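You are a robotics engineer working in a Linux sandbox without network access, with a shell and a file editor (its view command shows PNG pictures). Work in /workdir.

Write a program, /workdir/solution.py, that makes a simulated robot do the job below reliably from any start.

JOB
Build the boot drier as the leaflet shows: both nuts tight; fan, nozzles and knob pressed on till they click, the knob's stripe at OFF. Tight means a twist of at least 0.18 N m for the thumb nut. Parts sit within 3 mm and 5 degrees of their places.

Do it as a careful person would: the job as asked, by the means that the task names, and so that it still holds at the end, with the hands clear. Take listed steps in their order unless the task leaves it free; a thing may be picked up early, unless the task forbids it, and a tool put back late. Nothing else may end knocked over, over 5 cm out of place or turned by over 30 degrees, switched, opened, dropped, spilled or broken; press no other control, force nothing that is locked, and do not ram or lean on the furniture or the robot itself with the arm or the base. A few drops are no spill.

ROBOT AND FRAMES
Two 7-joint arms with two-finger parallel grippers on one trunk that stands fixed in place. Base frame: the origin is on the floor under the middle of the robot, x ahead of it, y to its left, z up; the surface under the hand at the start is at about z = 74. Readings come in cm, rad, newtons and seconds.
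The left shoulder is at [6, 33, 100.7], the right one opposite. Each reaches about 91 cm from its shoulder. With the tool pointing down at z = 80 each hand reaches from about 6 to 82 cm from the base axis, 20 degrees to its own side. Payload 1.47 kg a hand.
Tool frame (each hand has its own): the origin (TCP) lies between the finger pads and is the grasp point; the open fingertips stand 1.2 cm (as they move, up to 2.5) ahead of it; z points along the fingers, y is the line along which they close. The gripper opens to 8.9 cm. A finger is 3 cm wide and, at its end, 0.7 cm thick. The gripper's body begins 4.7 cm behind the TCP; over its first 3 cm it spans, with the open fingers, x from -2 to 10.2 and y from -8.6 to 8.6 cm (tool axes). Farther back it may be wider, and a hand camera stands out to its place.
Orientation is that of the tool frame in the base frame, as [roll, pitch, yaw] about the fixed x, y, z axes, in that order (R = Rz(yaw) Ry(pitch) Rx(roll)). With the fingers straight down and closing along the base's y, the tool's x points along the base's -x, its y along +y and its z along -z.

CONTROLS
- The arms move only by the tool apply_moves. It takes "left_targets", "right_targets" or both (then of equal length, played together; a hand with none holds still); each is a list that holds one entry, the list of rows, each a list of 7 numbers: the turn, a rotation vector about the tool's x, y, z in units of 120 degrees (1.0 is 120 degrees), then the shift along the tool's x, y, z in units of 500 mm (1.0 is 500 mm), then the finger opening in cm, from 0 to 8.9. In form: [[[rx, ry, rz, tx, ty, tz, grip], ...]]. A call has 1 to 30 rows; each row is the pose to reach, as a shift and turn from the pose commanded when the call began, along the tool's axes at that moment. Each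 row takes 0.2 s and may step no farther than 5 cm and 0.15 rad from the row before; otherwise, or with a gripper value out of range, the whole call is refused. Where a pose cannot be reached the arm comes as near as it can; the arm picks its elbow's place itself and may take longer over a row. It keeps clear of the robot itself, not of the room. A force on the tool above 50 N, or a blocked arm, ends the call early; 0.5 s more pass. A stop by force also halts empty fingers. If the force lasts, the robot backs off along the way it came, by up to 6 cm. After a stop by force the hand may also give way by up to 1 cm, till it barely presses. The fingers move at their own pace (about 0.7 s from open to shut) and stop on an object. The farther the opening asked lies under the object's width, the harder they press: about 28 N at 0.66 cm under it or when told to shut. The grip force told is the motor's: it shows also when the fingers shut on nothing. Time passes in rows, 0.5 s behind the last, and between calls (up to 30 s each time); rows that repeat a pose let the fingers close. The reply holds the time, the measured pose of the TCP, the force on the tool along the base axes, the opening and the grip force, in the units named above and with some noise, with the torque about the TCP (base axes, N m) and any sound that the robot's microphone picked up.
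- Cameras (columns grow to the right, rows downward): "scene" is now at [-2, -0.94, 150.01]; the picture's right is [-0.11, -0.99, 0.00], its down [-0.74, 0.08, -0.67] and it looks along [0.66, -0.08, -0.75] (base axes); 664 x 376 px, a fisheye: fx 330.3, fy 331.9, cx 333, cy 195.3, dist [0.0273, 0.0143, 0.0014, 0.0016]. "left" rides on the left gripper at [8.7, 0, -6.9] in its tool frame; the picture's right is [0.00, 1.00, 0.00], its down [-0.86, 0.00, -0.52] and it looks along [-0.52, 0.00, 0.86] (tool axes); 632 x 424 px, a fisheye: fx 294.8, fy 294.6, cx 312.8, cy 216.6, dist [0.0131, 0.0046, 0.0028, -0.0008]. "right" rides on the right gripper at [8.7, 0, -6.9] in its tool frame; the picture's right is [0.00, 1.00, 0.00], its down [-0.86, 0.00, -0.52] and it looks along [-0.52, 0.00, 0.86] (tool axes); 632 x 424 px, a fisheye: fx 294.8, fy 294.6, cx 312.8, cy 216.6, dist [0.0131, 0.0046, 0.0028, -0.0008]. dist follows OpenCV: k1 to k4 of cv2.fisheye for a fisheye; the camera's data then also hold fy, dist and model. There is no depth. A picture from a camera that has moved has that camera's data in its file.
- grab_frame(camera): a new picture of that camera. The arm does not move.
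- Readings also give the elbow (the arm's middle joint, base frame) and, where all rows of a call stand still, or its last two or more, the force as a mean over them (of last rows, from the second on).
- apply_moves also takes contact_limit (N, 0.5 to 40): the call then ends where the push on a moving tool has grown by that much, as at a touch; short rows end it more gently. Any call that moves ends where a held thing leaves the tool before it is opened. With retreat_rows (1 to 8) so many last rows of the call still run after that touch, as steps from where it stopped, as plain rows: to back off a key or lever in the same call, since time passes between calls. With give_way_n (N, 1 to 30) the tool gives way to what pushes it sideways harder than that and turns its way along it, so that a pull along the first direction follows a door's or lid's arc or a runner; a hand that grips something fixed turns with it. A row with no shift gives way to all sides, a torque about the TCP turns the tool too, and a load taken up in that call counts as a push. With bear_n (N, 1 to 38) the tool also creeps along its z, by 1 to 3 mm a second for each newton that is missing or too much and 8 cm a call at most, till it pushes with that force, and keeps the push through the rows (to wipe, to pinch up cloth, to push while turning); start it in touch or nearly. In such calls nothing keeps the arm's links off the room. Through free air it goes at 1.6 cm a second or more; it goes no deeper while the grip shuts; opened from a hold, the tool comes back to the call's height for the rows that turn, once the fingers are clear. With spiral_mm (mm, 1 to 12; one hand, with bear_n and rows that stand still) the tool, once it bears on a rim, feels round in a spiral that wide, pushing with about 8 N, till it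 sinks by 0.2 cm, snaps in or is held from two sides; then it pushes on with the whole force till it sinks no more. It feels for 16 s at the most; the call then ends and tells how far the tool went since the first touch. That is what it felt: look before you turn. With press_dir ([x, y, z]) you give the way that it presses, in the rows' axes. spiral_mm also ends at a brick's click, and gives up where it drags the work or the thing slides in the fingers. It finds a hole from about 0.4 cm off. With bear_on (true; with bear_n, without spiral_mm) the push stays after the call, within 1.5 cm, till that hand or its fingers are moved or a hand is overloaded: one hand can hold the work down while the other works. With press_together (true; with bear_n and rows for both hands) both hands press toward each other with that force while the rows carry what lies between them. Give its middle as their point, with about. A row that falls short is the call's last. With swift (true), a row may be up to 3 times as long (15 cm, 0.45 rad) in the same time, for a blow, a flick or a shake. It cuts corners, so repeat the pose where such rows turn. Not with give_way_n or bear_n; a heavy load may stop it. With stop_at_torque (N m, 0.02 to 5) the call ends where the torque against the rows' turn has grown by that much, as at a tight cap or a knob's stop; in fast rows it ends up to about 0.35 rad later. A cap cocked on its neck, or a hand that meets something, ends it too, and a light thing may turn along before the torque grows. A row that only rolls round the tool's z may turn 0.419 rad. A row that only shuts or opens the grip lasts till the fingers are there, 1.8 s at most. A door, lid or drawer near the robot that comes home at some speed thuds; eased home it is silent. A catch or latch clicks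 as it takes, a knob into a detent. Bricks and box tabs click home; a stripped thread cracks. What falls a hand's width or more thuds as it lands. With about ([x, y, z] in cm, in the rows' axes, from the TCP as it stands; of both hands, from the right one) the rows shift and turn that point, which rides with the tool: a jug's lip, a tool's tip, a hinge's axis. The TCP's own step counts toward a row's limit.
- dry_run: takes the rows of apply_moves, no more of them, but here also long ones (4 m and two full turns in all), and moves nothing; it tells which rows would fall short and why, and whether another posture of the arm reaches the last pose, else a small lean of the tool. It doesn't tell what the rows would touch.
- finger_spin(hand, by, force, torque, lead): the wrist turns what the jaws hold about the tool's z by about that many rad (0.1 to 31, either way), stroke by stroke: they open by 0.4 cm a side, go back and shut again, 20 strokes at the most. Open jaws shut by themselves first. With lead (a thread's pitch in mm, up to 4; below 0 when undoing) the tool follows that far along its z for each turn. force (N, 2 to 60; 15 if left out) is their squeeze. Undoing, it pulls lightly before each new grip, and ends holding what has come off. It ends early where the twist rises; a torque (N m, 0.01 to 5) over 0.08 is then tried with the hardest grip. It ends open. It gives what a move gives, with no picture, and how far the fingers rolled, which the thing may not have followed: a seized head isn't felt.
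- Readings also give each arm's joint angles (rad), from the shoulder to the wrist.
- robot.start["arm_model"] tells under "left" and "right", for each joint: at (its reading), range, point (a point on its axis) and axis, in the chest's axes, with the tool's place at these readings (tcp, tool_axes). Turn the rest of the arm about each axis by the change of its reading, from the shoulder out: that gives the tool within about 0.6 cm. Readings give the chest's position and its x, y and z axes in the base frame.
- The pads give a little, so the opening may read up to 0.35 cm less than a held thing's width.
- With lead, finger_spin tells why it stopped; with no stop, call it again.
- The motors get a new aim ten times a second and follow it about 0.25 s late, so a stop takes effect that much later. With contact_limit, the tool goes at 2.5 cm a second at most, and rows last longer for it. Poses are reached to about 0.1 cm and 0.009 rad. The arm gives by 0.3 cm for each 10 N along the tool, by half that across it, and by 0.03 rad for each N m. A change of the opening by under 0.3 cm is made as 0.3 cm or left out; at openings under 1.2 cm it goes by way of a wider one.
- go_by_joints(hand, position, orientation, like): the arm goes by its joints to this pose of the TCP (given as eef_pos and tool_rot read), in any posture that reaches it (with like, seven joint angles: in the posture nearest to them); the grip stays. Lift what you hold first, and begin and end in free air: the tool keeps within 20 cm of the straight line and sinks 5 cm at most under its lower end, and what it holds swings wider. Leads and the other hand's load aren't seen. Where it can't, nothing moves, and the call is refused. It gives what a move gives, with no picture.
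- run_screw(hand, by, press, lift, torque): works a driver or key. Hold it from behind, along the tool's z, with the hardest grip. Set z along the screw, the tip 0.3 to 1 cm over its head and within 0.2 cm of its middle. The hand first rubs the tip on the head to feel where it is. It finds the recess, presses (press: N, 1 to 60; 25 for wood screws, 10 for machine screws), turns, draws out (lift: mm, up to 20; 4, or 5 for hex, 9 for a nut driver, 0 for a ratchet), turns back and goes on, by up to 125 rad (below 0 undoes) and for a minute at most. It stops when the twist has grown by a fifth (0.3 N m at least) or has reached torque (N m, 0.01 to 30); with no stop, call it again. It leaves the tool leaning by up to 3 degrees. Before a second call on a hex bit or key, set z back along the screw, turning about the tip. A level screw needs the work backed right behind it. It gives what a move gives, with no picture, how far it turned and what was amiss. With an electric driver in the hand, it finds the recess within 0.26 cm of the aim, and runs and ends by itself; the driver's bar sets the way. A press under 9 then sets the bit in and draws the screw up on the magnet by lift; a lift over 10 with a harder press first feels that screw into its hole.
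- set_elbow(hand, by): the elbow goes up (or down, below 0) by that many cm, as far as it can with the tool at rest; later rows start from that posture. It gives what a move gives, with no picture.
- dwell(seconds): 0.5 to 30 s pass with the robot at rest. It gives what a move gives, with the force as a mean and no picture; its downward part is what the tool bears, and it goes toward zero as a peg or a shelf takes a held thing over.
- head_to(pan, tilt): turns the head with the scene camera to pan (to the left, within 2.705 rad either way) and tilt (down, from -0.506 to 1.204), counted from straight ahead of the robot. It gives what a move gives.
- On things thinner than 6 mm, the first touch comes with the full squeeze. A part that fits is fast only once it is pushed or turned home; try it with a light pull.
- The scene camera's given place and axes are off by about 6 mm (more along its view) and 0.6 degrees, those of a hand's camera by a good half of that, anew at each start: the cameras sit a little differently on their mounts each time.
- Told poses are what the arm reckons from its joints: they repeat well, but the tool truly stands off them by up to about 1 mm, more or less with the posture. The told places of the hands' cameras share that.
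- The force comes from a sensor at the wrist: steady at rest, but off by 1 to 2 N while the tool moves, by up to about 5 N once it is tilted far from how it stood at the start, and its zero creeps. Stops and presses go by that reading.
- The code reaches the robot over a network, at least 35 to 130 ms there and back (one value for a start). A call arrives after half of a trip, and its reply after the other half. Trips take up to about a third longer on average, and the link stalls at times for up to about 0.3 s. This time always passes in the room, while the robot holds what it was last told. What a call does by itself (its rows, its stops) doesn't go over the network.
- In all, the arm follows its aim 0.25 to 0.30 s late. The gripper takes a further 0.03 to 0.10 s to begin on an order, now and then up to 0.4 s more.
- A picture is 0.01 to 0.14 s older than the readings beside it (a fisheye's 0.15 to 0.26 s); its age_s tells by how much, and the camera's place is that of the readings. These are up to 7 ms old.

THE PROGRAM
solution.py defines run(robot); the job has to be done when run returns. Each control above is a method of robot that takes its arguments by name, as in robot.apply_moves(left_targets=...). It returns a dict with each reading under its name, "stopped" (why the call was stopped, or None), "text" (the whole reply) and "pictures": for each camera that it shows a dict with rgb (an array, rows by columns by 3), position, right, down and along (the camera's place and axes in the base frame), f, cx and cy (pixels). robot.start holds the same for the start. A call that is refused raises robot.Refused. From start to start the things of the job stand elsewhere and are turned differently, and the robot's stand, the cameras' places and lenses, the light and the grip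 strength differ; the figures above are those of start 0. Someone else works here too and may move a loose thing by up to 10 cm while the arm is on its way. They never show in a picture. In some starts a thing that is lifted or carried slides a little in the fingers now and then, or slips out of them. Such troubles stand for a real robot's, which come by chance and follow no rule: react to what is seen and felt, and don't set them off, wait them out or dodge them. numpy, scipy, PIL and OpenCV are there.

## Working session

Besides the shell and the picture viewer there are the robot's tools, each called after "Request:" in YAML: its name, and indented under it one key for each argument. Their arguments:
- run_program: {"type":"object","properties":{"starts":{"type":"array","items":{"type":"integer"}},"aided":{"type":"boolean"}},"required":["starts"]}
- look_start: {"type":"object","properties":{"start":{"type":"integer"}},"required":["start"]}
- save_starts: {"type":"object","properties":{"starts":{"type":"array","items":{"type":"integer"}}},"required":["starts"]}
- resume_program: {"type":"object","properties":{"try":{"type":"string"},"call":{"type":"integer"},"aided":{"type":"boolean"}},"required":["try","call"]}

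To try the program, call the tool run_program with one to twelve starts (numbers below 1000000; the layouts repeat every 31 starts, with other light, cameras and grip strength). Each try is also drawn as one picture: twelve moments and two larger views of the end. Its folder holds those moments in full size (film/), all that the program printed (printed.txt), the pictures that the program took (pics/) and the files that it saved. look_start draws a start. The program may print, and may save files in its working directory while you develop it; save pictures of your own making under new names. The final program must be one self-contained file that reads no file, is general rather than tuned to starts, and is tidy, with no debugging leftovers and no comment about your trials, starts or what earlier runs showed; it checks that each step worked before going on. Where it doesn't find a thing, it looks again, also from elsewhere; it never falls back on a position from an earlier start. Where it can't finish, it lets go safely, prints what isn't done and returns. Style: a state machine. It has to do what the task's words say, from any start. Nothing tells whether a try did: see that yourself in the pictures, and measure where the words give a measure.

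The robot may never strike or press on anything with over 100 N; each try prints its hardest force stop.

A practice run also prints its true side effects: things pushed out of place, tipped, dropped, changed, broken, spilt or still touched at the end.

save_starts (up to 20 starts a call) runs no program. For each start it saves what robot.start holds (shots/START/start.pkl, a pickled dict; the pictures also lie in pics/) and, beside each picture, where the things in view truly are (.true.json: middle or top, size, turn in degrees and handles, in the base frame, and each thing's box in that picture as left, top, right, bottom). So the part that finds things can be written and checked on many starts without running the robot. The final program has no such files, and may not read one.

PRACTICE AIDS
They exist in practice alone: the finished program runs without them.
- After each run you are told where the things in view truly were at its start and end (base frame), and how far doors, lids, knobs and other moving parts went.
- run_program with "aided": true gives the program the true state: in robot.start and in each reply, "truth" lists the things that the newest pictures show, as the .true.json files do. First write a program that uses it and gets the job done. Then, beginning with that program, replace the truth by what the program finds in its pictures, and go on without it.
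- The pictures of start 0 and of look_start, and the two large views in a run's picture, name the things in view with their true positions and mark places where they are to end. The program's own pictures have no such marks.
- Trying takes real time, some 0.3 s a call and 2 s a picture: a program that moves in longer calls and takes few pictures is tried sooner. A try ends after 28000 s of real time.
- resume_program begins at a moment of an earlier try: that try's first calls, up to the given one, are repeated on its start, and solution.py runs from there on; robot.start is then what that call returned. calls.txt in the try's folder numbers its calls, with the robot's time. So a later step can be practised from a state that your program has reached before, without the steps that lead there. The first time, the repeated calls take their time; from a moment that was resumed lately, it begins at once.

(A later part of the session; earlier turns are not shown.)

```bash
cd /workdir && cat src/40_find.py src/50_kin.py src/55_holds.py
```

```text
# ---------------------------------------------------------------- finding things

UPRIGHT, ON_SIDE, ON_END, UPSIDE_DOWN = turn([[0, 0, 0], [0, np.pi / 2, 0], [np.pi / 2, 0, 0], [np.pi, 0, 0]])
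ROUND_RESTS = [UPRIGHT, ON_SIDE, UPSIDE_DOWN]
TUMBLES = Rotation.from_euler("yz", [(np.arccos(0.95 - k / 10), 2.4 * k) for k in range(20)]).as_matrix()

# The paints that each kind shows, large and plain kinds first, and the ways it can rest on a level top.
COLOURS = {"base": [TEAL, WHITE], "covered base": [TEAL, WHITE, DARK], "cover": [DARK], "long tube": [TEAL, DARK],
           "fan": [ORANGE], "filter": [GREEN, DARK], "nozzle": [ORANGE], "short tube": [WHITE, DARK], "nut": [BRASS],
           "knob": [DARK]}
RESTS = {**dict.fromkeys(COLOURS, ROUND_RESTS), **dict.fromkeys([*BASES, "cover"], [UPRIGHT]),
         "filter": [UPRIGHT, ON_SIDE, ON_END]}


def swollen(mask, by):
    return cv2.dilate(np.uint8(mask), cv2.getStructuringElement(cv2.MORPH_ELLIPSE, (2 * by + 1,) * 2)) > 0


def lattice(low, high, pitch):
    return np.stack(np.meshgrid(*[np.arange(a, b + 1e-6, pitch) for a, b in zip(low, high)], indexing="ij"), -1)


def flipped(thing, R=UPSIDE_DOWN):
    return thing.at(thing.pose @ Pose(thing.shape.middle, R) @ Pose(-thing.shape.middle))


def alike(a, b, within=0.6):
    """Whether two things of a kind lie the same way in the same place."""
    same_end = a.kind == "filter" or a.pose.z @ b.pose.z > 0.9
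    return same_end and max(a.distance(b.skin).max(), b.distance(a.skin).max()) < within


def overlap(a, b):
    """Whether two things are of a kind and take up much the same room."""
    return a.kind == b.kind and np.mean(b.distance(a.skin) < 0.3) > 0.25


def best_views(views, thing, others=(), n=6):
    """The views that show most of the thing, near and unhidden."""
    points = thing.pose.out(thing.shape.probes[0][:40] + thing.shape.middle)
    worth = [view.shows(points, others).mean() / np.linalg.norm(view.camera.p - thing.middle) for view in views]
    return [views[k] for k in np.argsort(worth)[::-1][:n] if worth[k] > 0.3 * max(worth)]


def settle(thing):
    """Lays a thing that seems to rest on a level top exactly onto it; tells whether it did."""
    up = thing.pose.R[2]
    for rest in RESTS[thing.kind]:
        if thing.kind == "filter":
            wanted = rest[2] * (1 if rest[2] @ up > 0 else -1)
        else:
            wanted = unit(up * [1, 1, 0] + 1e-9) if rest is ON_SIDE else rest[2]
        if angle_between(up, wanted) < 0.015 + 0.16 / thing.shape.radius:
            R = thing.pose.R @ turn_onto(wanted, up)
            pose = Pose(thing.middle - R @ thing.shape.middle, R)
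            gaps = LEVELS[:1 if thing.kind in BASES else 3] - pose.out(thing.shape.points)[:, 2].min()
            gap = gaps[np.abs(gaps).argmin()]
            if abs(gap) < 0.35 or thing.kind in BASES:
                thing.pose = pose.shifted(gap * UP)
                return True
    return False


def turn_to_stripe(views, knob):
    """Turns the knob about its axis till its stripe runs along the thin light streak on its top."""
    angles, lanes = circle(180), lattice((-1.0, -0.4, 2), (-0.2, 0.4, 2), 0.4).reshape(-1, 3)
    streaks = knob.pose.out(level(0 * UP, angles).out(lanes))
    facing = [view for view in views if unit(view.camera.p - knob.middle) @ knob.pose.z > 0.25]
    if facing:
        light = sum(sample(np.log(view.smooth[..., 1] + 10), view.pixels(streaks)) for view in facing)
        ridge = ndimage.gaussian_filter1d(light @ np.where(lanes[:, 1] ** 2 < 0.01, 2, -1), 3, mode="wrap")
        stripe = Thing("stripe", knob.pose @ level(0 * UP, angles[ridge.argmax()]))
        fit(facing, stripe, [0.1, 0.1, 0.003, 0.003, 0.003, 0.1], (), (2, 1.5, 1.5, 1, 1, 0.7), knob.pose.R)
        knob.pose = knob.pose @ level(0 * UP, (knob.pose.inverse() @ stripe.pose).yaw)


class Ground:
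    """The table's top as a map of 1 cm cells: where it is, and how high the unknown things on it may stand."""

    LOW = np.array([10.0, -90.0, TABLE])
    CELLS = lattice(LOW, (120, 90, TABLE), 1.0)[:, :, 0]

    def __init__(self, wood):
        parts, _ = ndimage.label(ndimage.binary_opening(wood, iterations=2))
        large = (parts > 0) & (np.bincount(parts.flat)[parts] > 200)
        outline = cv2.convexHull(np.argwhere(large).astype(np.int32)[:, ::-1])
        self.bare, self.top = wood, cv2.fillConvexPoly(np.zeros(wood.shape, np.uint8), outline, 1) > 0
        self.inland = ndimage.distance_transform_edt(np.pad(self.top, 1))[1:-1, 1:-1]
        self.height = np.full(wood.shape, TABLE)

    def note_clutter(self, strange):
        """Takes the wide patches of what isn't table or part for things that rise steeply from their rims."""
        strange = strange & np.maximum.accumulate(self.inland > 1, axis=0)
        wide = ndimage.binary_dilation(ndimage.distance_transform_edt(strange) > 3.5, iterations=12, mask=strange)
        depth = ndimage.distance_transform_edt(ndimage.binary_dilation(wide))
        self.height = TABLE + np.where(depth > 0, np.minimum(2 + 1.8 * depth, 30), 0)

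    def read(self, layer, points):
        cells = np.clip(points[..., :2] - self.LOW[:2] + 0.5, 0, np.subtract(layer.shape, 1)).astype(int)
        return layer[cells[..., 0], cells[..., 1]]


# A thing that may be there: its worth is the trust in its edges and its place times the likeness of its paints.
Find = collections.namedtuple("Find", "worth trust thing")
WORTH = operator.attrgetter("worth")


class Search:
    """Finds things by their paints in several views. What is accounted for is painted out, so it isn't found again."""

    def __init__(self, views, hints=(), ghosts=(), ground=None):
        self.views, self.maps, self.known = views, [view.paints.copy() for view in views], []
        self.hints, self.ghosts = hints, ghosts  # things that were seen before, and those of them that weren't there
        for view, paints in zip(views, self.maps):
            rows, columns = np.ogrid[:paints.shape[0], :paints.shape[1]]
            paints[np.hypot(columns - view.centre[0], rows - view.centre[1]) > 1.05 * view.focal[0]] = NONE
            paints[[0, -1]] = paints[:, [0, -1]] = NONE
            for thing in view.blinds:
                self.paint_out(view, paints, thing, 7)
        self.wood = self.counts(Ground.CELLS)[..., [WOOD, PALE]].sum(-1)
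        self.ground = ground or Ground(self.wood > 0.55)

    def ignore_clutter(self):
        """Once base and cover are accounted for, what else is wide is no part: the floor, the leaflet, a cloth."""
        clear = np.min([thing.distance(Ground.CELLS) for thing in self.known if thing.kind not in BOARDS], 0) > 3
        self.ground.note_clutter((self.wood < 0.2) & clear & (self.counts(Ground.CELLS)[..., ORANGE] < 0.5))
        for view, paints in zip(self.views, self.maps):
            for group, widest in (([WHITE, GREY], 150), ([DARK], 100), ([BRASS], 30)):
                _, blobs, sizes, _ = cv2.connectedComponentsWithStats(np.uint8(np.isin(paints, group)))
                wide = sizes[:, cv2.CC_STAT_AREA] * ((view.camera.p[2] - TABLE) / view.focal[0]) ** 2 > widest
                paints[wide[blobs] & (blobs > 0)] = NONE

    @staticmethod
    def paint_out(view, paints, thing, margin=3):
        window, canvas = view.drawn(thing, margin)
        for paint in {paint for paint, _ in thing.shape.pieces}:
            paints[window][swollen(canvas == paint, margin) & ACCOUNTS_FOR[paint, paints[window]]] = NONE

    def likeness(self, thing):
        """How well the thing's paints fill its outlines in the views and end there; less if it is sunk in or afloat."""
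        gain, area = 0.0, 1.0
        for view, paints in zip(self.views, self.maps):
            window, canvas = view.drawn(thing, 8)
            inside, seen = canvas != WOOD, paints[window]
            beyond = seen[swollen(inside, 7) & ~swollen(inside, 1)]
            gain += np.maximum(LIKE[canvas[inside], seen[inside]], -0.3).sum()
            area += np.where(seen[inside] == NONE, 0.4, 1).sum() + np.isin(beyond, COLOURS[thing.kind]).sum()
        skin = thing.skin
        raised = skin + np.maximum(TABLE + 0.45 - skin[:, 2:], 0) * UP
        gaps = np.min([skin[:, 2] - TABLE] + [other.distance(raised) for other in self.known], 0)
        return max(gain, 0) / area * np.mean(gaps > -0.3) * (1 if gaps.min() < 1 or skin[:, 2].min() < LEVELS[-1] + 0.3 else 0.5)

    def accept(self, thing):
        self.known.append(thing)
        for view, paints in zip(self.views, self.maps) if thing.kind not in BOARDS else ():
            self.paint_out(view, paints, thing)

    def counts(self, points):
        """For each point, the share of the views that show each paint there."""
        points = points.astype(np.float32)
        seen = np.stack([paints.take(view.cells(points)) for view, paints in zip(self.views, self.maps)])
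        counts = np.stack([(seen == paint).sum(0, np.uint8) for paint in range(NONE)], -1)
        return counts / (counts.sum(-1, keepdims=True, dtype=np.float32) + 1)

    def seeds(self, kind, n, near):
        """Places where the views agree on a spot of one of the kind's paints, n at most for each."""
        size = {"cover": 4, "base": 2, "covered base": 2, "fan": 1.3}.get(kind, 0.6)
        corners = self.ground.CELLS[self.ground.top]
        if near:
            corners = np.r_[near.middle[:2], TABLE] + np.outer((-1, 1), 1 - UP) * (11 + near.shape.radius)
        grid = lattice(corners.min(0) + (-2, 0, 0.8), corners.max(0) + (0, 0, 4 if size > 1.5 else 16), 1.0)
        counts, found = self.counts(grid), []
        taken = self.ground.read(swollen(np.maximum.accumulate(self.ground.height) > TABLE, 1) | ~swollen(self.ground.top, 1), grid)
        taken |= np.hypot(grid[..., 0] - 6, np.abs(grid[..., 1]) - 33) > 86
        for thing in self.known:
            close = np.abs(grid - thing.middle).max(-1) < thing.shape.radius
            taken[close] |= thing.distance(grid[close]) < 0.3 * (thing.kind not in BOARDS)
        for paint in COLOURS[kind][:1 + (kind == "short tube")]:
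            votes = np.maximum(counts @ LIKE[paint, :NONE], 0) ** 2
            votes = ndimage.gaussian_filter(votes, (size, size, 0.5)) - 0.8 * ndimage.gaussian_filter(votes, (4 * size, 4 * size, 0.5))
            votes[taken] = 0
            least = max(0.02, 0.15 * votes.max())
            for _ in range(n):
                if votes.max() > least:
                    found.append(grid[np.unravel_index(votes.argmax(), votes.shape)])
                    votes[np.linalg.norm((grid - found[-1])[..., :2], axis=-1) < max(2.5, 0.5 * SHAPES[kind].radius)] = 0
        return found

    def guesses(self, kind, seed):
        """Poses near the seed that suit the paints: the best for each way of resting, and the best of any tilt."""
        shape, flat = SHAPES[kind], len(RESTS[kind]) == 1
        points, weights = shape.probes
        pitch, reach = np.clip(shape.radius / 11, 0.3, 0.8), 1.7 * shape.radius + 2
        low = np.array([seed[0] - reach, seed[1] - reach, TABLE - 1.5])
        high = np.array([seed[0] + reach, seed[1] + reach, seed[2] + (8 if flat else reach)])
        grid = lattice(low, high, pitch)
        votes = self.counts(grid) @ np.max([LIKE[COLOURS[kind][0]], *np.minimum(LIKE[COLOURS[kind]], 0.7)], 0)[:NONE]
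        votes[grid[..., 2] < TABLE - 0.8] = -0.5

        def worth(poses):
            cells = np.clip((poses.out(points) - low) / pitch + 0.5, 0, np.subtract(votes.shape[:3], 1)).astype(int)
            found = votes[cells[..., 0], cells[..., 1], cells[..., 2]]
            return np.maximum(found, np.where(weights > 0, -1, 0)) @ weights

        found = []
        for rest in RESTS[kind] + [None] * (not flat):
            R = turn(CHANCE.normal(size=(1200, 3)) * 3) if rest is None else level(0 * UP, CHANCE.uniform(0, 7, 1200)).R @ rest
            places = seed - np.einsum("nij,nj->ni", R, CHANCE.choice(shape.skin, 1200) - shape.middle) + CHANCE.normal(size=(1200, 3)) / 2
            if rest is not None:
                lowest = ((shape.points - shape.middle) @ rest[2]).min()
                places[:, 2] = CHANCE.choice(LEVELS[:1 if kind in BASES else 3], 1200) - lowest
            poses = Pose(places, R)
            for step in (0.3, 0.2, 0.12, 0.08, 0.05, 0.03):
                poses = poses[np.argsort(-worth(poses))[:15].repeat(20)]
                shift, spin = CHANCE.normal(size=(2, 300, 3)) * step * (np.arange(300) % 20 > 0)[:, None]
                if rest is not None:
                    shift, spin = shift * (1 - UP), spin * UP
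                poses = Pose(poses.p + shift * shape.radius * 0.6, turn(spin) @ poses.R)
            thing = Thing(kind, poses[worth(poses).argmax()] @ Pose(-shape.middle))
            if kind in BASES:
                return [flipped(thing, turn(yaw * UP)) for yaw in circle(4)]
            ways = [thing, flipped(thing)] if RESTS[kind] is ROUND_RESTS else [thing]
            lifts = [0] if rest is None else LEVELS - thing.skin[:, 2].min()
            found += [way.at(way.pose.shifted(lift * UP)) for way in ways for lift in lifts]
        return found

    def refined(self, thing, tilt):
        """The thing fitted to its edges with so much freedom to tilt, as a Find."""
        thing = thing.at(thing.pose)
        views = best_views(self.views, thing, self.known)
        wide = (6, 4) if thing.shape.radius > 10 else ()
        if thing.kind == "knob":
            fit(views, thing, [1, 1, 2 * tilt, tilt, tilt, 0.25], self.known, (3, 2))
            turn_to_stripe(views, thing)
        support = fit(views, thing, [1, 1, 2 * tilt, tilt, tilt, 0.25], self.known, wide + (3, 2, 1.5, 1, 0.7))
        trust = np.interp(support, (0.2, 0.42, 0.8), (0, 0.65, 0.9))
        trust *= 1 + settle(thing) * (0.1 if thing.pose.z[2] > 0.9 else 0.05)
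        trust *= 1 if self.ground.read(self.ground.top, thing.middle) else 0.5
        trust *= 1.3 if any(overlap(thing, hint) for hint in self.hints) else 1
        trust *= not any(overlap(thing, ghost) for ghost in self.ghosts)
        return Find(trust * self.likeness(thing), trust, thing)

    def find(self, kind, n, near=None):
        """Up to n more things of a kind, on the whole table or near to where one was."""
        seeds = self.seeds(kind, 2, near) + [near.middle] if near else self.seeds(kind, n + 3, None)
        guesses = [guess for seed in seeds for guess in self.guesses(kind, seed)]
        guesses += [hint for hint in self.hints if hint.kind == kind] + ([flipped(near)] if near else [])
        guesses = sorted([Find(self.likeness(guess), 1, guess) for guess in guesses], key=WORTH)
        found, fitted, tried = [], [], []
        while len(found) < n and (guesses or fitted):
            while guesses and guesses[-1].worth > max([0.12] + [0.8 * find.worth for find in fitted]):
                thing = guesses.pop().thing
                if not any(alike(thing, other) for other in tried):
                    tried.append(thing)
                    fitted += [self.refined(thing, 1e-3)] + [self.refined(thing, 0.25)] * (kind not in BASES)
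            if max(map(WORTH, fitted), default=0) < 0.15:
                break
            if near and near.shape.radius < 3.5:
                fitted += [self.refined(flipped(max(fitted, key=WORTH).thing, R), 0.25) for R in TUMBLES]
            found.append(max(fitted, key=WORTH).thing)
            self.accept(found[-1])
            if len(found) < n:
                guesses, fitted = (self.rest_of(finds, found[-1]) for finds in (guesses, fitted))
        return found

    def rest_of(self, finds, taken):
        """The finds that are left when a thing is taken, at their new worth."""
        finds = [find for find in finds if find.worth > 0.1 and not overlap(find.thing, taken)]
        return sorted([Find(trust * self.likeness(thing), trust, thing) if np.linalg.norm(thing.middle - taken.middle) < 12
                       else Find(worth, trust, thing) for worth, trust, thing in finds], key=WORTH)

    def find_boards(self):
        """The two boards that the parts come on: oblongs of darker wood, about square to the table."""
        plane, slopes = lattice(Ground.LOW + 0.9 * UP, (120, 90, TABLE + 0.9), 0.5)[:, :, 0], []
        for view, paints in zip(self.views, self.maps):
            cells = view.cells(plane)
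            light = np.ma.array(np.log(view.smooth[..., 0].take(cells) + 2), mask=paints.take(cells) > PALE)
            slopes.append(np.ma.stack([np.ma.diff(light, axis=axis, append=0) for axis in (0, 1)]))
        slopes = np.ma.stack(slopes).mean(0).filled(0).clip(-0.1, 0.1)
        dip = ndimage.gaussian_filter(sum(np.diff(slopes[axis], axis=axis, prepend=0) for axis in (0, 1)), 1)
        yaws, patch, votes = np.linspace(-0.2, 0.2, 11), lattice((-21, -21, 0.5), (21, 21, 0.5), 0.5)[:, :, 0], []
        for kind in BOARDS:
            masks = [np.float64(Thing(kind, level(0 * UP, yaw)).distance(patch) < 0) for yaw in yaws]
            votes.append(np.stack([cv2.filter2D(dip, -1, mask) for mask in masks], -1))
        pairs = votes[0].max(2) + np.roll(ndimage.maximum_filter(votes[1].max(2), 21), -2 * BOARDS["cover board"], 1)
        first, found = plane[np.unravel_index(pairs.argmax(), pairs.shape)], []
        for (kind, y), own in zip(BOARDS.items(), votes):
            own[np.abs(plane - first - (0, y, 0)).max(2) > (5 if y else 0.1)] = -np.inf
            *cell, k = np.unravel_index(own.argmax(), own.shape)
            found.append(Thing(kind, level(plane[tuple(cell)] - 0.9 * UP, yaws[k])))
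            views = best_views(self.views, found[-1], self.known, 4)
            fit(views, found[-1], [1, 1, 1e-3, 1e-4, 1e-4, 0.05], self.known, (5, 3, 2, 1))
        self.known += found
        return found
# ---------------------------------------------------------------- the arms

class Kinematics:
    """Forward and inverse kinematics of one arm, for many poses at once."""

    def __init__(self, model, chest, chest_axes):
        C = np.array(chest_axes, float).T
        points = np.array(model["point"], float) @ C.T + chest
        axes = unit(np.array(model["axis"], float) @ C.T)
        tcp = C @ np.array(model["tcp"], float) + chest
        tool = Rotation.from_matrix(C @ np.array(model["tool_axes"], float).T).as_matrix()
        for j in range(6, -1, -1):
            R = turn(-model["at"][j] * axes[j])
            points[j + 1:] = (points[j + 1:] - points[j]) @ R.T + points[j]
            axes[j + 1:] = axes[j + 1:] @ R.T
            tcp, tool = R @ (tcp - points[j]) + points[j], R @ tool
        self.points, self.axes, self.tcp, self.tool = points, axes, tcp, tool
        self.cross = np.cross(np.eye(3)[None], axes[:, None])
        self.low, self.high = np.array(model["range"], float).T

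    def forward(self, q):
        """Tool position and axes, and each joint's point and axis, for q of shape (n, 7)."""
        R = np.broadcast_to(np.eye(3), (len(q), 3, 3))
        at, points, axes = np.broadcast_to(self.points[0], (len(q), 3)), [], []
        for j in range(7):
            points.append(at)
            axes.append(R @ self.axes[j])
            K = self.cross[j]
            R = R @ (np.eye(3) + np.sin(q[:, j, None, None]) * K + (1 - np.cos(q[:, j, None, None])) * (K @ K))
            at = at + R @ ((self.points[j + 1] if j < 6 else self.tcp) - self.points[j])
        return at, R @ self.tool, np.stack(points, 1), np.stack(axes, 1)

    def pose(self, q):
        return Pose(*self.forward(q)[:2])

    def track(self, q, poses, steps, ease=0.0):
        """Joint angles near q for the poses, and whether each was reached; ease draws them away from their limits."""
        for k in range(steps + 1):
            at, axes_now, points, axes = self.forward(q)
            error = np.hstack([(poses.p - at) / 25, turn_vector(poses.R @ axes_now.transpose(0, 2, 1))])
            if k == steps:
                return q, np.abs(error).max(1) < 0.004
            J = np.concatenate([np.cross(axes, at[:, None] - points) / 25, axes], 2).transpose(0, 2, 1)
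            inverse = J.transpose(0, 2, 1) @ np.linalg.inv(J @ J.transpose(0, 2, 1) + 0.002 * np.eye(6))
            step = (inverse @ error[..., None])[..., 0]
            if ease and k < steps - 6:
                pull = 2 * (np.maximum(self.low + 0.5 - q, 0) - np.maximum(q - self.high + 0.5, 0))
                pull[:, 2] -= 0.6 * q[:, 2]
                step += ease * (pull - (inverse @ (J @ pull[..., None]))[..., 0])
            step *= np.minimum(1, 0.5 / (np.abs(step).max(1, keepdims=True) + 1e-9))
            q = np.clip(q + step, self.low + 0.05, self.high - 0.05)

    def solve(self, poses):
        """An elbow-up posture for each pose, and whether it reaches it."""
        out = poses.backed(20).p - self.points[0]
        q = np.tile([0, 0.35, 0, 1.5, 0, 1.3, 0.0], (len(poses), 1))
        ahead = self.forward(q[:1])[0][0] - self.points[0]
        q[:, 0] = self.axes[0][2] * (np.arctan2(out[:, 1], out[:, 0]) - np.arctan2(ahead[1], ahead[0]))
        _, now, _, axes = self.forward(q)
        x = (turn_onto(poses.z, now[:, :, 2]) @ poses.R)[:, :, 0]
        q[:, 6] = np.arctan2((np.cross(now[:, :, 0], x) * axes[:, 6]).sum(1), (now[:, :, 0] * x).sum(1))
        return self.track(np.clip(q, self.low + 0.1, self.high - 0.1), poses, 24, 0.6)

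    def strain(self, q):
        """What speaks against postures: joints near their limits, an elbow or a wrist that is nearly straight."""
        spare = np.minimum(q - self.low, self.high - q) - np.where(q > 0, (0, 0, 0, 0.25, 0, 0.5, 0), (0, 0, 0, 0, 0, 0.25, 0))
        strain = 8 * np.exp(-spare / 0.15).sum(1) + 4 * np.exp((0.62 - q[:, 3]) / 0.15) + np.exp(-np.abs(q[:, 5]) / 0.15)
        return np.where((spare.min(1) > 0.1) & (q[:, 3] > 0.62), strain + q ** 2 @ (0, 0, 1, 0, 0.05, 0, 0.03), np.inf)


# ---------------------------------------------------------------- ways to hold the parts

DOWN = turn([0, np.pi, 0])  # the tool's axes with the fingers straight down
PLAY = 1.2  # how much wider than a part the fingers open for it
NUT, NUT_GRIP = 2.54, 0.55 + tip_ahead(2.54)  # a nut's width, and the height of the TCP over a nut that is turned
END_ON = (45, 60)  # the tilts of a hold in which the camera sees little but the end of what is held
BACK = 5.5  # how far the fingers stand back from a part before and after holding it


@functools.lru_cache(maxsize=None)
def gripper_balls(opening):
    """Balls (x, y, z, radius) that enclose fingers, body, camera and wrist with some margin."""
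    finger = [(x, y, 0, 0.12) for x in np.linspace(-1.5, 1.5, 5) for y in (0, 0.76)]
    finger += [(x, 0.38 + 0.04 * k, -0.5 - 0.7 * k, 0.5 + 0.05 * k) for x in (-1.1, -0.4, 0.4, 1.1) for k in range(6)]
    finger += [(x, 0.8, z, 1.15) for x in (-0.7, 0.7) for z in (-5, -6.5)]
    finger += [(0, 1.9, -5.1, 1.3), (0, 1.9, -6.6, 1.3), (0, 3.4, -6.6, 1.5), (0, 3.4, -7.8, 1.5)]
    finger = np.add(finger, (0, opening / 2, tip_ahead(opening), 0))
    body = [(0, y, -7, 3.3) for y in (-3.2, 0, 3.2)] + [(0, y, z, 4.8) for y in (-2, 2) for z in (-11, -14)]
    body += [(-4.6, 0, -10, 2.8), (6.3, 0, -10, 2.4), (9, 0, -8, 2.8)] + [(0, 0, z, 5.3) for z in (-19, -24, -29)]
    return np.vstack([finger, finger * (1, -1, 1, 1), body])


# The tool's pose in the part's frame, the part's width there and the opening of the fingers before and after.
Hold = collections.namedtuple("Hold", "cost tool width opening")


def pinches(cost, width, point, tilts, depth, frame=UPRIGHT):
    """Holds that close along the frame's y on a point that the tips pass by depth, tilted by so many degrees."""
    point = point * UP if np.isscalar(point) else point
    return [Hold(cost, Pose(point, frame @ turn([0, tilt, 0]) @ DOWN).backed(tip_ahead(width) - depth), width, width + PLAY)
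            for tilt in np.radians(tilts)]


def plain_holds(kind):
    any_tilt, slight = range(-165, 181, 15), (0, -12, 12, -24, 24)
    across, lengthwise, both_ways = turn(np.pi / 2 * UP), np.roll(np.eye(3), 1, axis=0), turn(np.outer(circle(2), UP))
    if kind == "nozzle":
        ways = [(0, 2.8, any_tilt, 1.2), (0.4, 2.8, any_tilt, 0.7), (0.6, 2.8, (-135, -60, -45, 45, 60, 135), 0.25),
                (2.5, 1.9, (-105, -90, -75, 75, 90, 105), 0.4)]
        sides = [pinches(cost + 1.2 * (tilt in END_ON), 3.6, height, [tilt], depth)
                 for cost, height, tilts, depth in ways for tilt in tilts]
        ends = [pinches(2 - depth, 4.8, 2.4, [0], depth, lengthwise @ way) for way in both_ways for depth in (1.1, 0.6)]
        return sum(sides + ends, [])
    if kind in LENGTH:
        return (pinches(0, 2.78, LENGTH[kind] - 3, any_tilt, 1.5) + pinches(0.6, 2.78, LENGTH[kind] - 3, any_tilt, 0.4)
                + pinches(0.6, 2.78, LENGTH[kind] / 2 + 0.5, any_tilt, 0.8))
    if kind == "fan":
        return pinches(0, 1.78, 2.7, [0], 0.7) + pinches(0.6, 1.78, 3, slight[1:], 0.35) + pinches(3, 7.3, 1.2, any_tilt, 0.6)
    if kind == "nut":
        return pinches(0, NUT, 1.0, any_tilt, 0.45) + pinches(1.5, NUT, 1.0, any_tilt, 0.2)
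    if kind == "knob":
        return [hold for way in turn(np.outer(circle(18), UP)) for hold in pinches(0, 2.68, 1.3, any_tilt, 0.4, way)]
    if kind == "filter":
        faces = [pinches(abs(y) * 0.6, 1.4, (0, y, 3.5), range(-60, 61, 15), 0.7, across) for y in (0, -3.5, 3.5)]
        edges = [pinches(2 - 2 * bite + abs(tilt), 4.45, (0, y, 2.225), [np.degrees(tilt)],
                         (bite - 1.5 * abs(np.sin(tilt))) / np.cos(tilt), lengthwise)
                 for y, bite, tilt in itertools.product((-4.5, 4.5), (0.45, 0.2), np.radians(range(-45, 46, 15)))]
        return sum(faces + edges, [])
    if kind == "base":
        return [hold for side, way in itertools.product((-1, 1), both_ways) for hold in
                pinches(0, 0.4, (0, 7.3 * side, 4.9), slight, 0.6, way)
                + pinches(0.5, 0.4, (11.3 * side, -4, 4.9), slight, 0.6, across @ way)]
    handle = 1.6 + RIM * (kind in BASES)
    return [hold for way in both_ways for hold in pinches(0, 1.3, handle, [0], 0.8, way)
            + pinches(0.5, 1.3, handle, slight[1:], 0.35, way) + pinches(1.5, 4.2, handle, slight, 0.35, across @ way)]


@functools.lru_cache(maxsize=None)
def holds_of(kind, cramped=False):
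    """The ways to hold a part; for a cramped place also those at the pads' sides and with the fingers barely open."""
    offsets = (0, -0.6, 0.6, -1.1, 1.1)[:5 if cramped else 3 if kind in ("nut", "knob") else 1]
    holds = [Hold(cost + 2 * abs(offset) + 2 * less, tool @ Pose((offset, 0, 0)), width, opening - less)
             for cost, tool, width, opening in plain_holds(kind) for offset in offsets for less in (0, 0.6)[:1 + cramped]]
    return [hold for hold in holds if (SHAPES[kind].distance(hold.tool.out(gripper_balls(hold.opening)[:, :3]))
                                       > gripper_balls(hold.opening)[:, 3] - 0.1).all()]


def twins_of(kind):
    """The moves that leave a part as it was."""
    if kind == "filter":
        return Pose(SHAPES[kind].middle, turn(np.pi * np.eye(4, 3, -1))) @ Pose(-SHAPES[kind].middle)
    return level(0 * UP, circle(1 if kind in (*BASES, "knob") else 2 if kind == "cover" else 24))
```

```bash
cd /workdir && cat dev/build.py dev/hooks.py dev/hooks2.py dev/lib.py dev/lg.sh dev/sub.py
```

```text
"""build.py final | dev [stop-expr] [resume.pk]"""
import glob,sys,base64,os,re
src='\n\n\n'.join(open(f).read().strip('\n') for f in sorted(glob.glob('/workdir/src/*.py')))+'\n'
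if sys.argv[1]=='dev':
    stop=sys.argv[2] if len(sys.argv)>2 and sys.argv[2] else 'False'; res=None; call=0
    if len(sys.argv)>3:
        m=re.match(r's(\d+)_(\w+)\.pk',os.path.basename(sys.argv[3])); call=int(m[1]); res=(m[2],base64.b64encode(open(sys.argv[3],'rb').read()).decode())
    src='import os\nos.environ["OMP_NUM_THREADS"]=os.environ["OPENBLAS_NUM_THREADS"]="1"\n'+src+f"\n\nSTOP=lambda job,name:{stop}\nCALL0={call}\nRESUME={res!r}\nHOOKS2={open('/workdir/dev/hooks2.py').read()!r}\n"+open('/workdir/dev/hooks.py').read()
open('/workdir/solution.py','w').write(src); compile(src,'solution.py','exec'); print(len(src.split('\n')),'lines')
# ---- dev hooks
import pickle, time, resource, io, traceback, base64, zlib
np.set_printoptions(precision=2, suppress=True, linewidth=200)
COUNT=collections.Counter(); LOGF = None; T0=time.time()
def log(*a): print(*a, file=LOGF, flush=True)
NAMES={'boot drier base':'base','charcoal filter':'filter','drier cover':'cover','short air tube':'short tube','long air tube':'long tube','fan wheel':'fan','thumb nut':'nut','air nozzle':'nozzle','timer knob':'knob'}
class Spy:
    def __init__(s, robot): s.r=robot; s.n=globals().get('CALL0',0); s.start=robot.start; s.Refused=robot.Refused; s.t=0; s.truth=None
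    def __getattr__(s, name):
        f=getattr(s.r, name)
        def call(**k):
            try: r=f(**k)
            except s.Refused as e:
                log('      REFUSED', name, {a:b for a,b in k.items() if 'targets' not in a}, e); raise
            s.n+=1; s.t=r.get('time', s.t)
            if name=='grab_frame':
                s.truth=r.get('truth'); r['pictures'][k['camera']]['call']=s.n; return r
            h=k.get('hand') or ('left' if 'left_targets' in k else 'right')
            extra={a:b for a,b in r.items() if a in('heard',) or 'since the first' in a}
            opts={a:b for a,b in k.items() if a not in('left_targets','right_targets','hand','position','orientation','like','press_dir')}
            short='short' in r['text'] or 'reach' in r['text']
            log(f"      #{s.n} {s.t:.0f}s {name[:5]} {h[0]} {opts or ''} p{np.array(r[h+'_eef_pos'])} F{np.array(r[h+'_contact_force'])} w{r[h+'_gripper_width']}", extra or '', r['stopped'] or '',
                [l for l in r['text'].split('\n') if 'short' in l or 'reach' in l or 'rolled' in l or 'slid' in l] or '')
            r.pop('truth',None)
            return r
        return call
class P(pickle.Pickler):
    def persistent_id(s,o):
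        if isinstance(o,Spy): return ('robot',0)
        if isinstance(o,Shape):
            for k,v in SHAPES.items():
                if v is o: return ('shape',k)
        if isinstance(o,type) and globals().get(o.__name__) is o: return ('class',o.__name__)
class U(pickle.Unpickler):
    def persistent_load(s,p): return SPY if p[0]=='robot' else SHAPES[p[1]] if p[0]=='shape' else globals()[p[1]]
def dump(name,o):
    b=io.BytesIO(); P(b).dump(o); open(name,'wb').write(zlib.compress(b.getvalue()))
def undump(b): return U(io.BytesIO(zlib.decompress(b))).load()
def deg(v): return np.degrees(v)
def told(thing):
    s=f"{thing.kind} {thing.middle} tilt {deg(angle_between(thing.pose.z,UP)):.1f} yaw {deg(thing.pose.yaw):.1f}"
    kind=thing.kind.replace('covered ','')
    T=[t for t in SPY.truth or [] if NAMES.get(t['name'])==kind]
    if T:
        c=thing.pose.out((0,-2.5,0)) if kind=='base' else thing.middle
        t=min(T,key=lambda t:np.linalg.norm(np.array(t['centre'])-c)); e=c-np.array(t['centre'])
        s+=f" | err {e[:2] if kind=='base' else e} true tilt {t['tilt']} yaw {t['yaw']}"
    return s
_shot=Arm.shot
def shot(s):
    r=_shot(s); dump(f'v{SPY.n:04d}.pk',dict(pic={k:v for k,v in r[0].items() if k!='rgb'},tool=r[1],opening=r[2],hand=s.hand,camera=s.camera,truth=SPY.truth,load=s.load)); return r
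Arm.shot=shot
SUP=[]; _fit=fit
def fit(*a,**k):
    r=_fit(*a,**k); SUP.append(round(r,2)); return r
def wrap(cls,name,after,before=None):
    f=getattr(cls,name)
    def g(s,*a,**k):
        SUP.clear(); t=time.process_time(); b=before(s,*a) if before else None
        try: r=f(s,*a,**k)
        except Snag as e: log('   ',name,'SNAG',e,SUP[-5:]); raise
        log('   ',name,f'[{time.process_time()-t:.1f}s]',after(s,r,b,*a)); return r
    g.__name__=name; setattr(cls,name,g)
def dmove(m):
    if m is None: return 'NONE'
    a,b=[deg(angle_between((p@m.hold.tool).z,-UP)) for p in(m.start,m.goal)]
    return f"{m.part.kind} {m.arm.hand} tool tilt {a:.0f}/{b:.0f} from {m.start.p} to {m.goal.p} {'SEAT' if m.seat else 'spot tilt %.0f'%deg(angle_between(m.goal.z,UP))} width {m.hold.width} open {m.hold.opening:.1f} holdcost {m.hold.cost:.1f} hold p {m.hold.tool.p}"
wrap(Site,'take_stock',lambda s,r,b,v:f'{r}\n'+'\n'.join('        '+told(t) for t in [s.base]+s.loose))
wrap(Site,'find_again',lambda s,r,b,p,v:f'{r} moved {p.middle-b} '+told(p),lambda s,p,v:p.middle)
for n in('build_in','set_aside','slide','put_down'): wrap(Planner,n,lambda s,r,b,*a:dmove(r))
exec(HOOKS2)
_run=run
def run(robot):
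    global LOGF,SPY,Job
    LOGF=open('log.txt','w'); SPY=Spy(robot); t0=time.time(); J=Job
    def wrap_state(name):
        f=getattr(J,name)
        def g(s):
            if name!='choose': log(f'== {name} #{SPY.n} {SPY.t:.0f}s cpu {time.process_time():.0f} wall {time.time()-t0:.0f}')
            for arm in s.arms: arm.reply={k:v for k,v in arm.reply.items() if k not in('pictures','truth')}
            dump(f's{SPY.n:04d}_{name}.pk',s)
            COUNT[name]+=1
            if STOP(s,name): raise StopIteration
            try: return f(s)
            except Snag as e: log('!! SNAG',e); raise
        g.__name__=name; setattr(J,name,g)
    for name in STATES: wrap_state(name)
    if RESUME:
        job=undump(base64.b64decode(RESUME[1]))
        for arm in job.arms: arm.reply=robot.start
        first=getattr(job,RESUME[0]); choose=job.choose
        def once(): del job.choose; return first()
        job.choose=once; Job=lambda robot:job
    try: _run(SPY)
    except StopIteration: pass
    except Exception: log(traceback.format_exc()); print(traceback.format_exc()[-700:])
    print(f'sim {SPY.t:.0f}s calls {SPY.n} cpu {time.process_time():.0f} wall {time.time()-t0:.0f} rss {resource.getrusage(0).ru_maxrss/1024:.0f}MB')
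STATES='choose survey inspect sight pick carry insert set_down drag release verify tighten recover finish'.split()
wrap(Job,'confirm',lambda s,r,b,v,t,o:f'{r} sup {SUP} moved {t.middle-b} '+told(t),lambda s,v,t,o:t.middle)
def dload(s,r,b,v):
    d=s.arm.load.pose.R@b.pose.R.T
    return f'sup {SUP[0]} best {max(SUP)} shift {s.arm.load.middle-b.middle} turn {deg(turn_vector(d))} '+told(r)
wrap(Job,'refit_load',dload,lambda s,v:s.arm.load.at(s.arm.load.pose))
wrap(Job,'refit_seat',lambda s,r,b,*a:f'sup {SUP} goal {r.p} moved {r.p-s.goal.p}')
wrap(Job,'seen_height',lambda s,r,b,seat,*a:f'{r:.2f} sup {SUP} '+told(seat))
wrap(Job,'height',lambda s,r,b:f'{r:.2f}')
wrap(Planner,'drag',lambda s,r,b,*a:f'{r[0].hand} {r[1].p} shift {r[2]}')
import os
os.environ["OMP_NUM_THREADS"]=os.environ["OPENBLAS_NUM_THREADS"]="1"
import pickle,glob,sys,time
for f in sorted(glob.glob('/workdir/src/*.py')): exec(compile(open(f).read(),f,'exec'))
np.set_printoptions(precision=2,suppress=True,linewidth=170)
SURVEYS={int(r.split('start')[1]):r for r in sorted(glob.glob('/workdir/runs/008_*')+glob.glob('/workdir/runs/011_*')+glob.glob('/workdir/runs/012_*'))}
NAMES={'boot drier base':'base','charcoal filter':'filter','drier cover':'cover','short air tube':'short tube','long air tube':'long tube','fan wheel':'fan','thumb nut':'nut','air nozzle':'nozzle','timer knob':'knob'}
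def shot(f,h):
    d=pickle.load(open(f,'rb')); l=d['last']
    return d['pic'],Pose(l[h+'_eef_pos'],Rotation.from_euler('xyz',l[h+'_tool_rot']).as_matrix()),l[h+'_gripper_width']
def survey(n):
    V=[];cal={}
    for h in HANDS:
        S=[shot(f,h) for f in sorted(glob.glob(f'{SURVEYS[n]}/{h[0]}_*.pkl'))]; cal[h]=calibrate(S); V+=[View(*s,*cal[h]) for s in S]
    return V,cal
def truths(n): return [(NAMES[t['name']],np.array(t['centre']),t['yaw'],t['tilt']) for t in pickle.load(open(f'/workdir/shots/{n%31}/all.pkl','rb')) if t['name'] in NAMES]
PAL=np.array([(80,130,170),(50,70,110),(0,128,255),(0,255,255),(0,0,255),(200,180,0),(0,255,0),(255,255,255),(150,150,150),(50,50,50),(120,0,120)],np.uint8)
def overlay(v,things,zoom=2,box=None,gam=.75,at=None):
    im=(255*(v.rgb[...,::-1]/255.)**gam).astype(np.uint8); im=cv2.resize(im,None,fx=zoom,fy=zoom,interpolation=cv2.INTER_CUBIC)
    for th in things:
        W=th.pose.out(th.shape.edges(th.pose.into(v.camera.p))[0]); W=W[v.shows(W,[o for o in things if o is not th and 'board' not in o.kind])]
        for p in (v.pixels(W)+.5)*zoom-.5: cv2.circle(im,(int(p[0]*16),int(p[1]*16)),12,(255,0,255),-1,cv2.LINE_AA,4)
    if box:
        c=(v.pixels(things[0].middle if at is None else np.array(at,float))+.5)*zoom; im=cv2.getRectSubPix(im,box,(float(c[0]),float(c[1])))
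    return im
import io,zlib
class _U(pickle.Unpickler):
    def persistent_load(s,p): return None if p[0]=='robot' else SHAPES[p[1]] if p[0]=='shape' else globals()[p[1]]
def undump(f): return _U(io.BytesIO(zlib.decompress(open(f,'rb').read()))).load()
def rundir(r): return r if '/' in r else glob.glob(f'/workdir/runs/{r}')[0]
def loadview(r,n):
    r=rundir(r); d=undump(f'{r}/v{n:04d}.pk'); vs=sorted(glob.glob(r+'/v*.pk')); f=sorted(glob.glob(r+'/pics/*.png'),key=lambda f:int(os.path.basename(f).split('_')[0]))[-len(vs):][vs.index(f'{r}/v{n:04d}.pk')]
    pic={**d['pic'],'rgb':cv2.imread(f)[...,::-1].copy()}
    v=View(pic,d['tool'],d['opening'],*(d['camera'] or loadstate(r,60).arms[HANDS.index(d['hand'])].camera)); v.d=d; v.pic=pic; return v
def loadstate(r,n):
    """the last state saved at or before call n"""
    fs=[f for f in glob.glob(rundir(r)+'/s0*.pk')+glob.glob(rundir(r)+'/s1*.pk') if int(os.path.basename(f)[1:5])<=n]
    return undump(max(fs,key=lambda f:(int(os.path.basename(f)[1:5]),'choose' not in f)))
def tile(ims,cols,name='a'):
    h,w=max(i.shape[0] for i in ims),max(i.shape[1] for i in ims); rows=-(-len(ims)//cols); o=np.zeros((rows*h,cols*w,3),np.uint8)
    for k,i in enumerate(ims): o[k//cols*h:k//cols*h+i.shape[0],k%cols*w:k%cols*w+i.shape[1]]=i
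    cv2.imwrite(f'/workdir/pics/{name}.png',o)

def viewnums(r,a=0,b=9999): return [n for n in sorted(int(f[-7:-3]) for f in glob.glob(rundir(r)+'/v*.pk')) if a<=n<=b]
def runsurvey(r):
    V=[];ns=viewnums(r)[:12]
    for h in HANDS:
        W=[v for v in (loadview(r,n) for n in ns) if v.d['hand']==h and v.tool.p[2]>103]; S=[(v.pic,v.tool,v.d['opening']) for v in W]; cal=calibrate(S); V+=[View(*s,*cal) for s in S]
    return V
def score(site,n):
    TR=truths(n); out=[]; worst=0
    for t in [site.base]+site.loose:
        c=t.pose.out((0,-2.5,3.8)) if t.kind=='base' else t.middle
        k,p,y,tilt=min((x for x in TR if x[0]==t.kind),key=lambda x:np.linalg.norm(x[1]-c)); e=np.linalg.norm(p-c); mine=np.degrees(angle_between(t.pose.z,UP))
        if t.kind=='filter': mine=min(mine,180-mine); tilt=min(tilt,180-tilt)
        if e>.45 or abs(mine-tilt)>8: out.append(f'{t.kind} at {c} err {e:.2f} tilt {mine:.0f} vs {tilt}')
        else: worst=max(worst,e)
    return f'n={len(site.loose)} worst {worst:.2f} '+'; '.join(out)
#!/bin/bash
# lg.sh run [from-call] [lines]
f=$(ls -d /workdir/runs/$1*|head -1)/log.txt
awk -v c=${2:-0} '/^==/{n=$3; sub("#","",n); if(n+0>=c) on=1} on' $f | grep -v "go_by [lr]  p" | grep -v "^        [a-z]" | grep -v " apply [lr]  p" | sed -e "s/; the commanded pose.*//; s/stopped in row \([0-9]*\) (.* hand): the force on the tool changed by as much as was asked/TOUCH\1/; s/'contact_limit': /cl/; s/the [a-z]* tool went since the first touch/went/; s/ cpu .*//; s/ true tilt/ T/; s/stopped in row . (.* hand): //; s/  */ /g" | cut -c1-230 | head -${3:-100}
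def sub(f,*pairs):
    f='/workdir/'+f; s=open(f).read()
    for a,b in zip(pairs[::2],pairs[1::2]):
        assert s.count(a)==1,(f,a,s.count(a))
        s=s.replace(a,b)
    open(f,'w').write(s)
```

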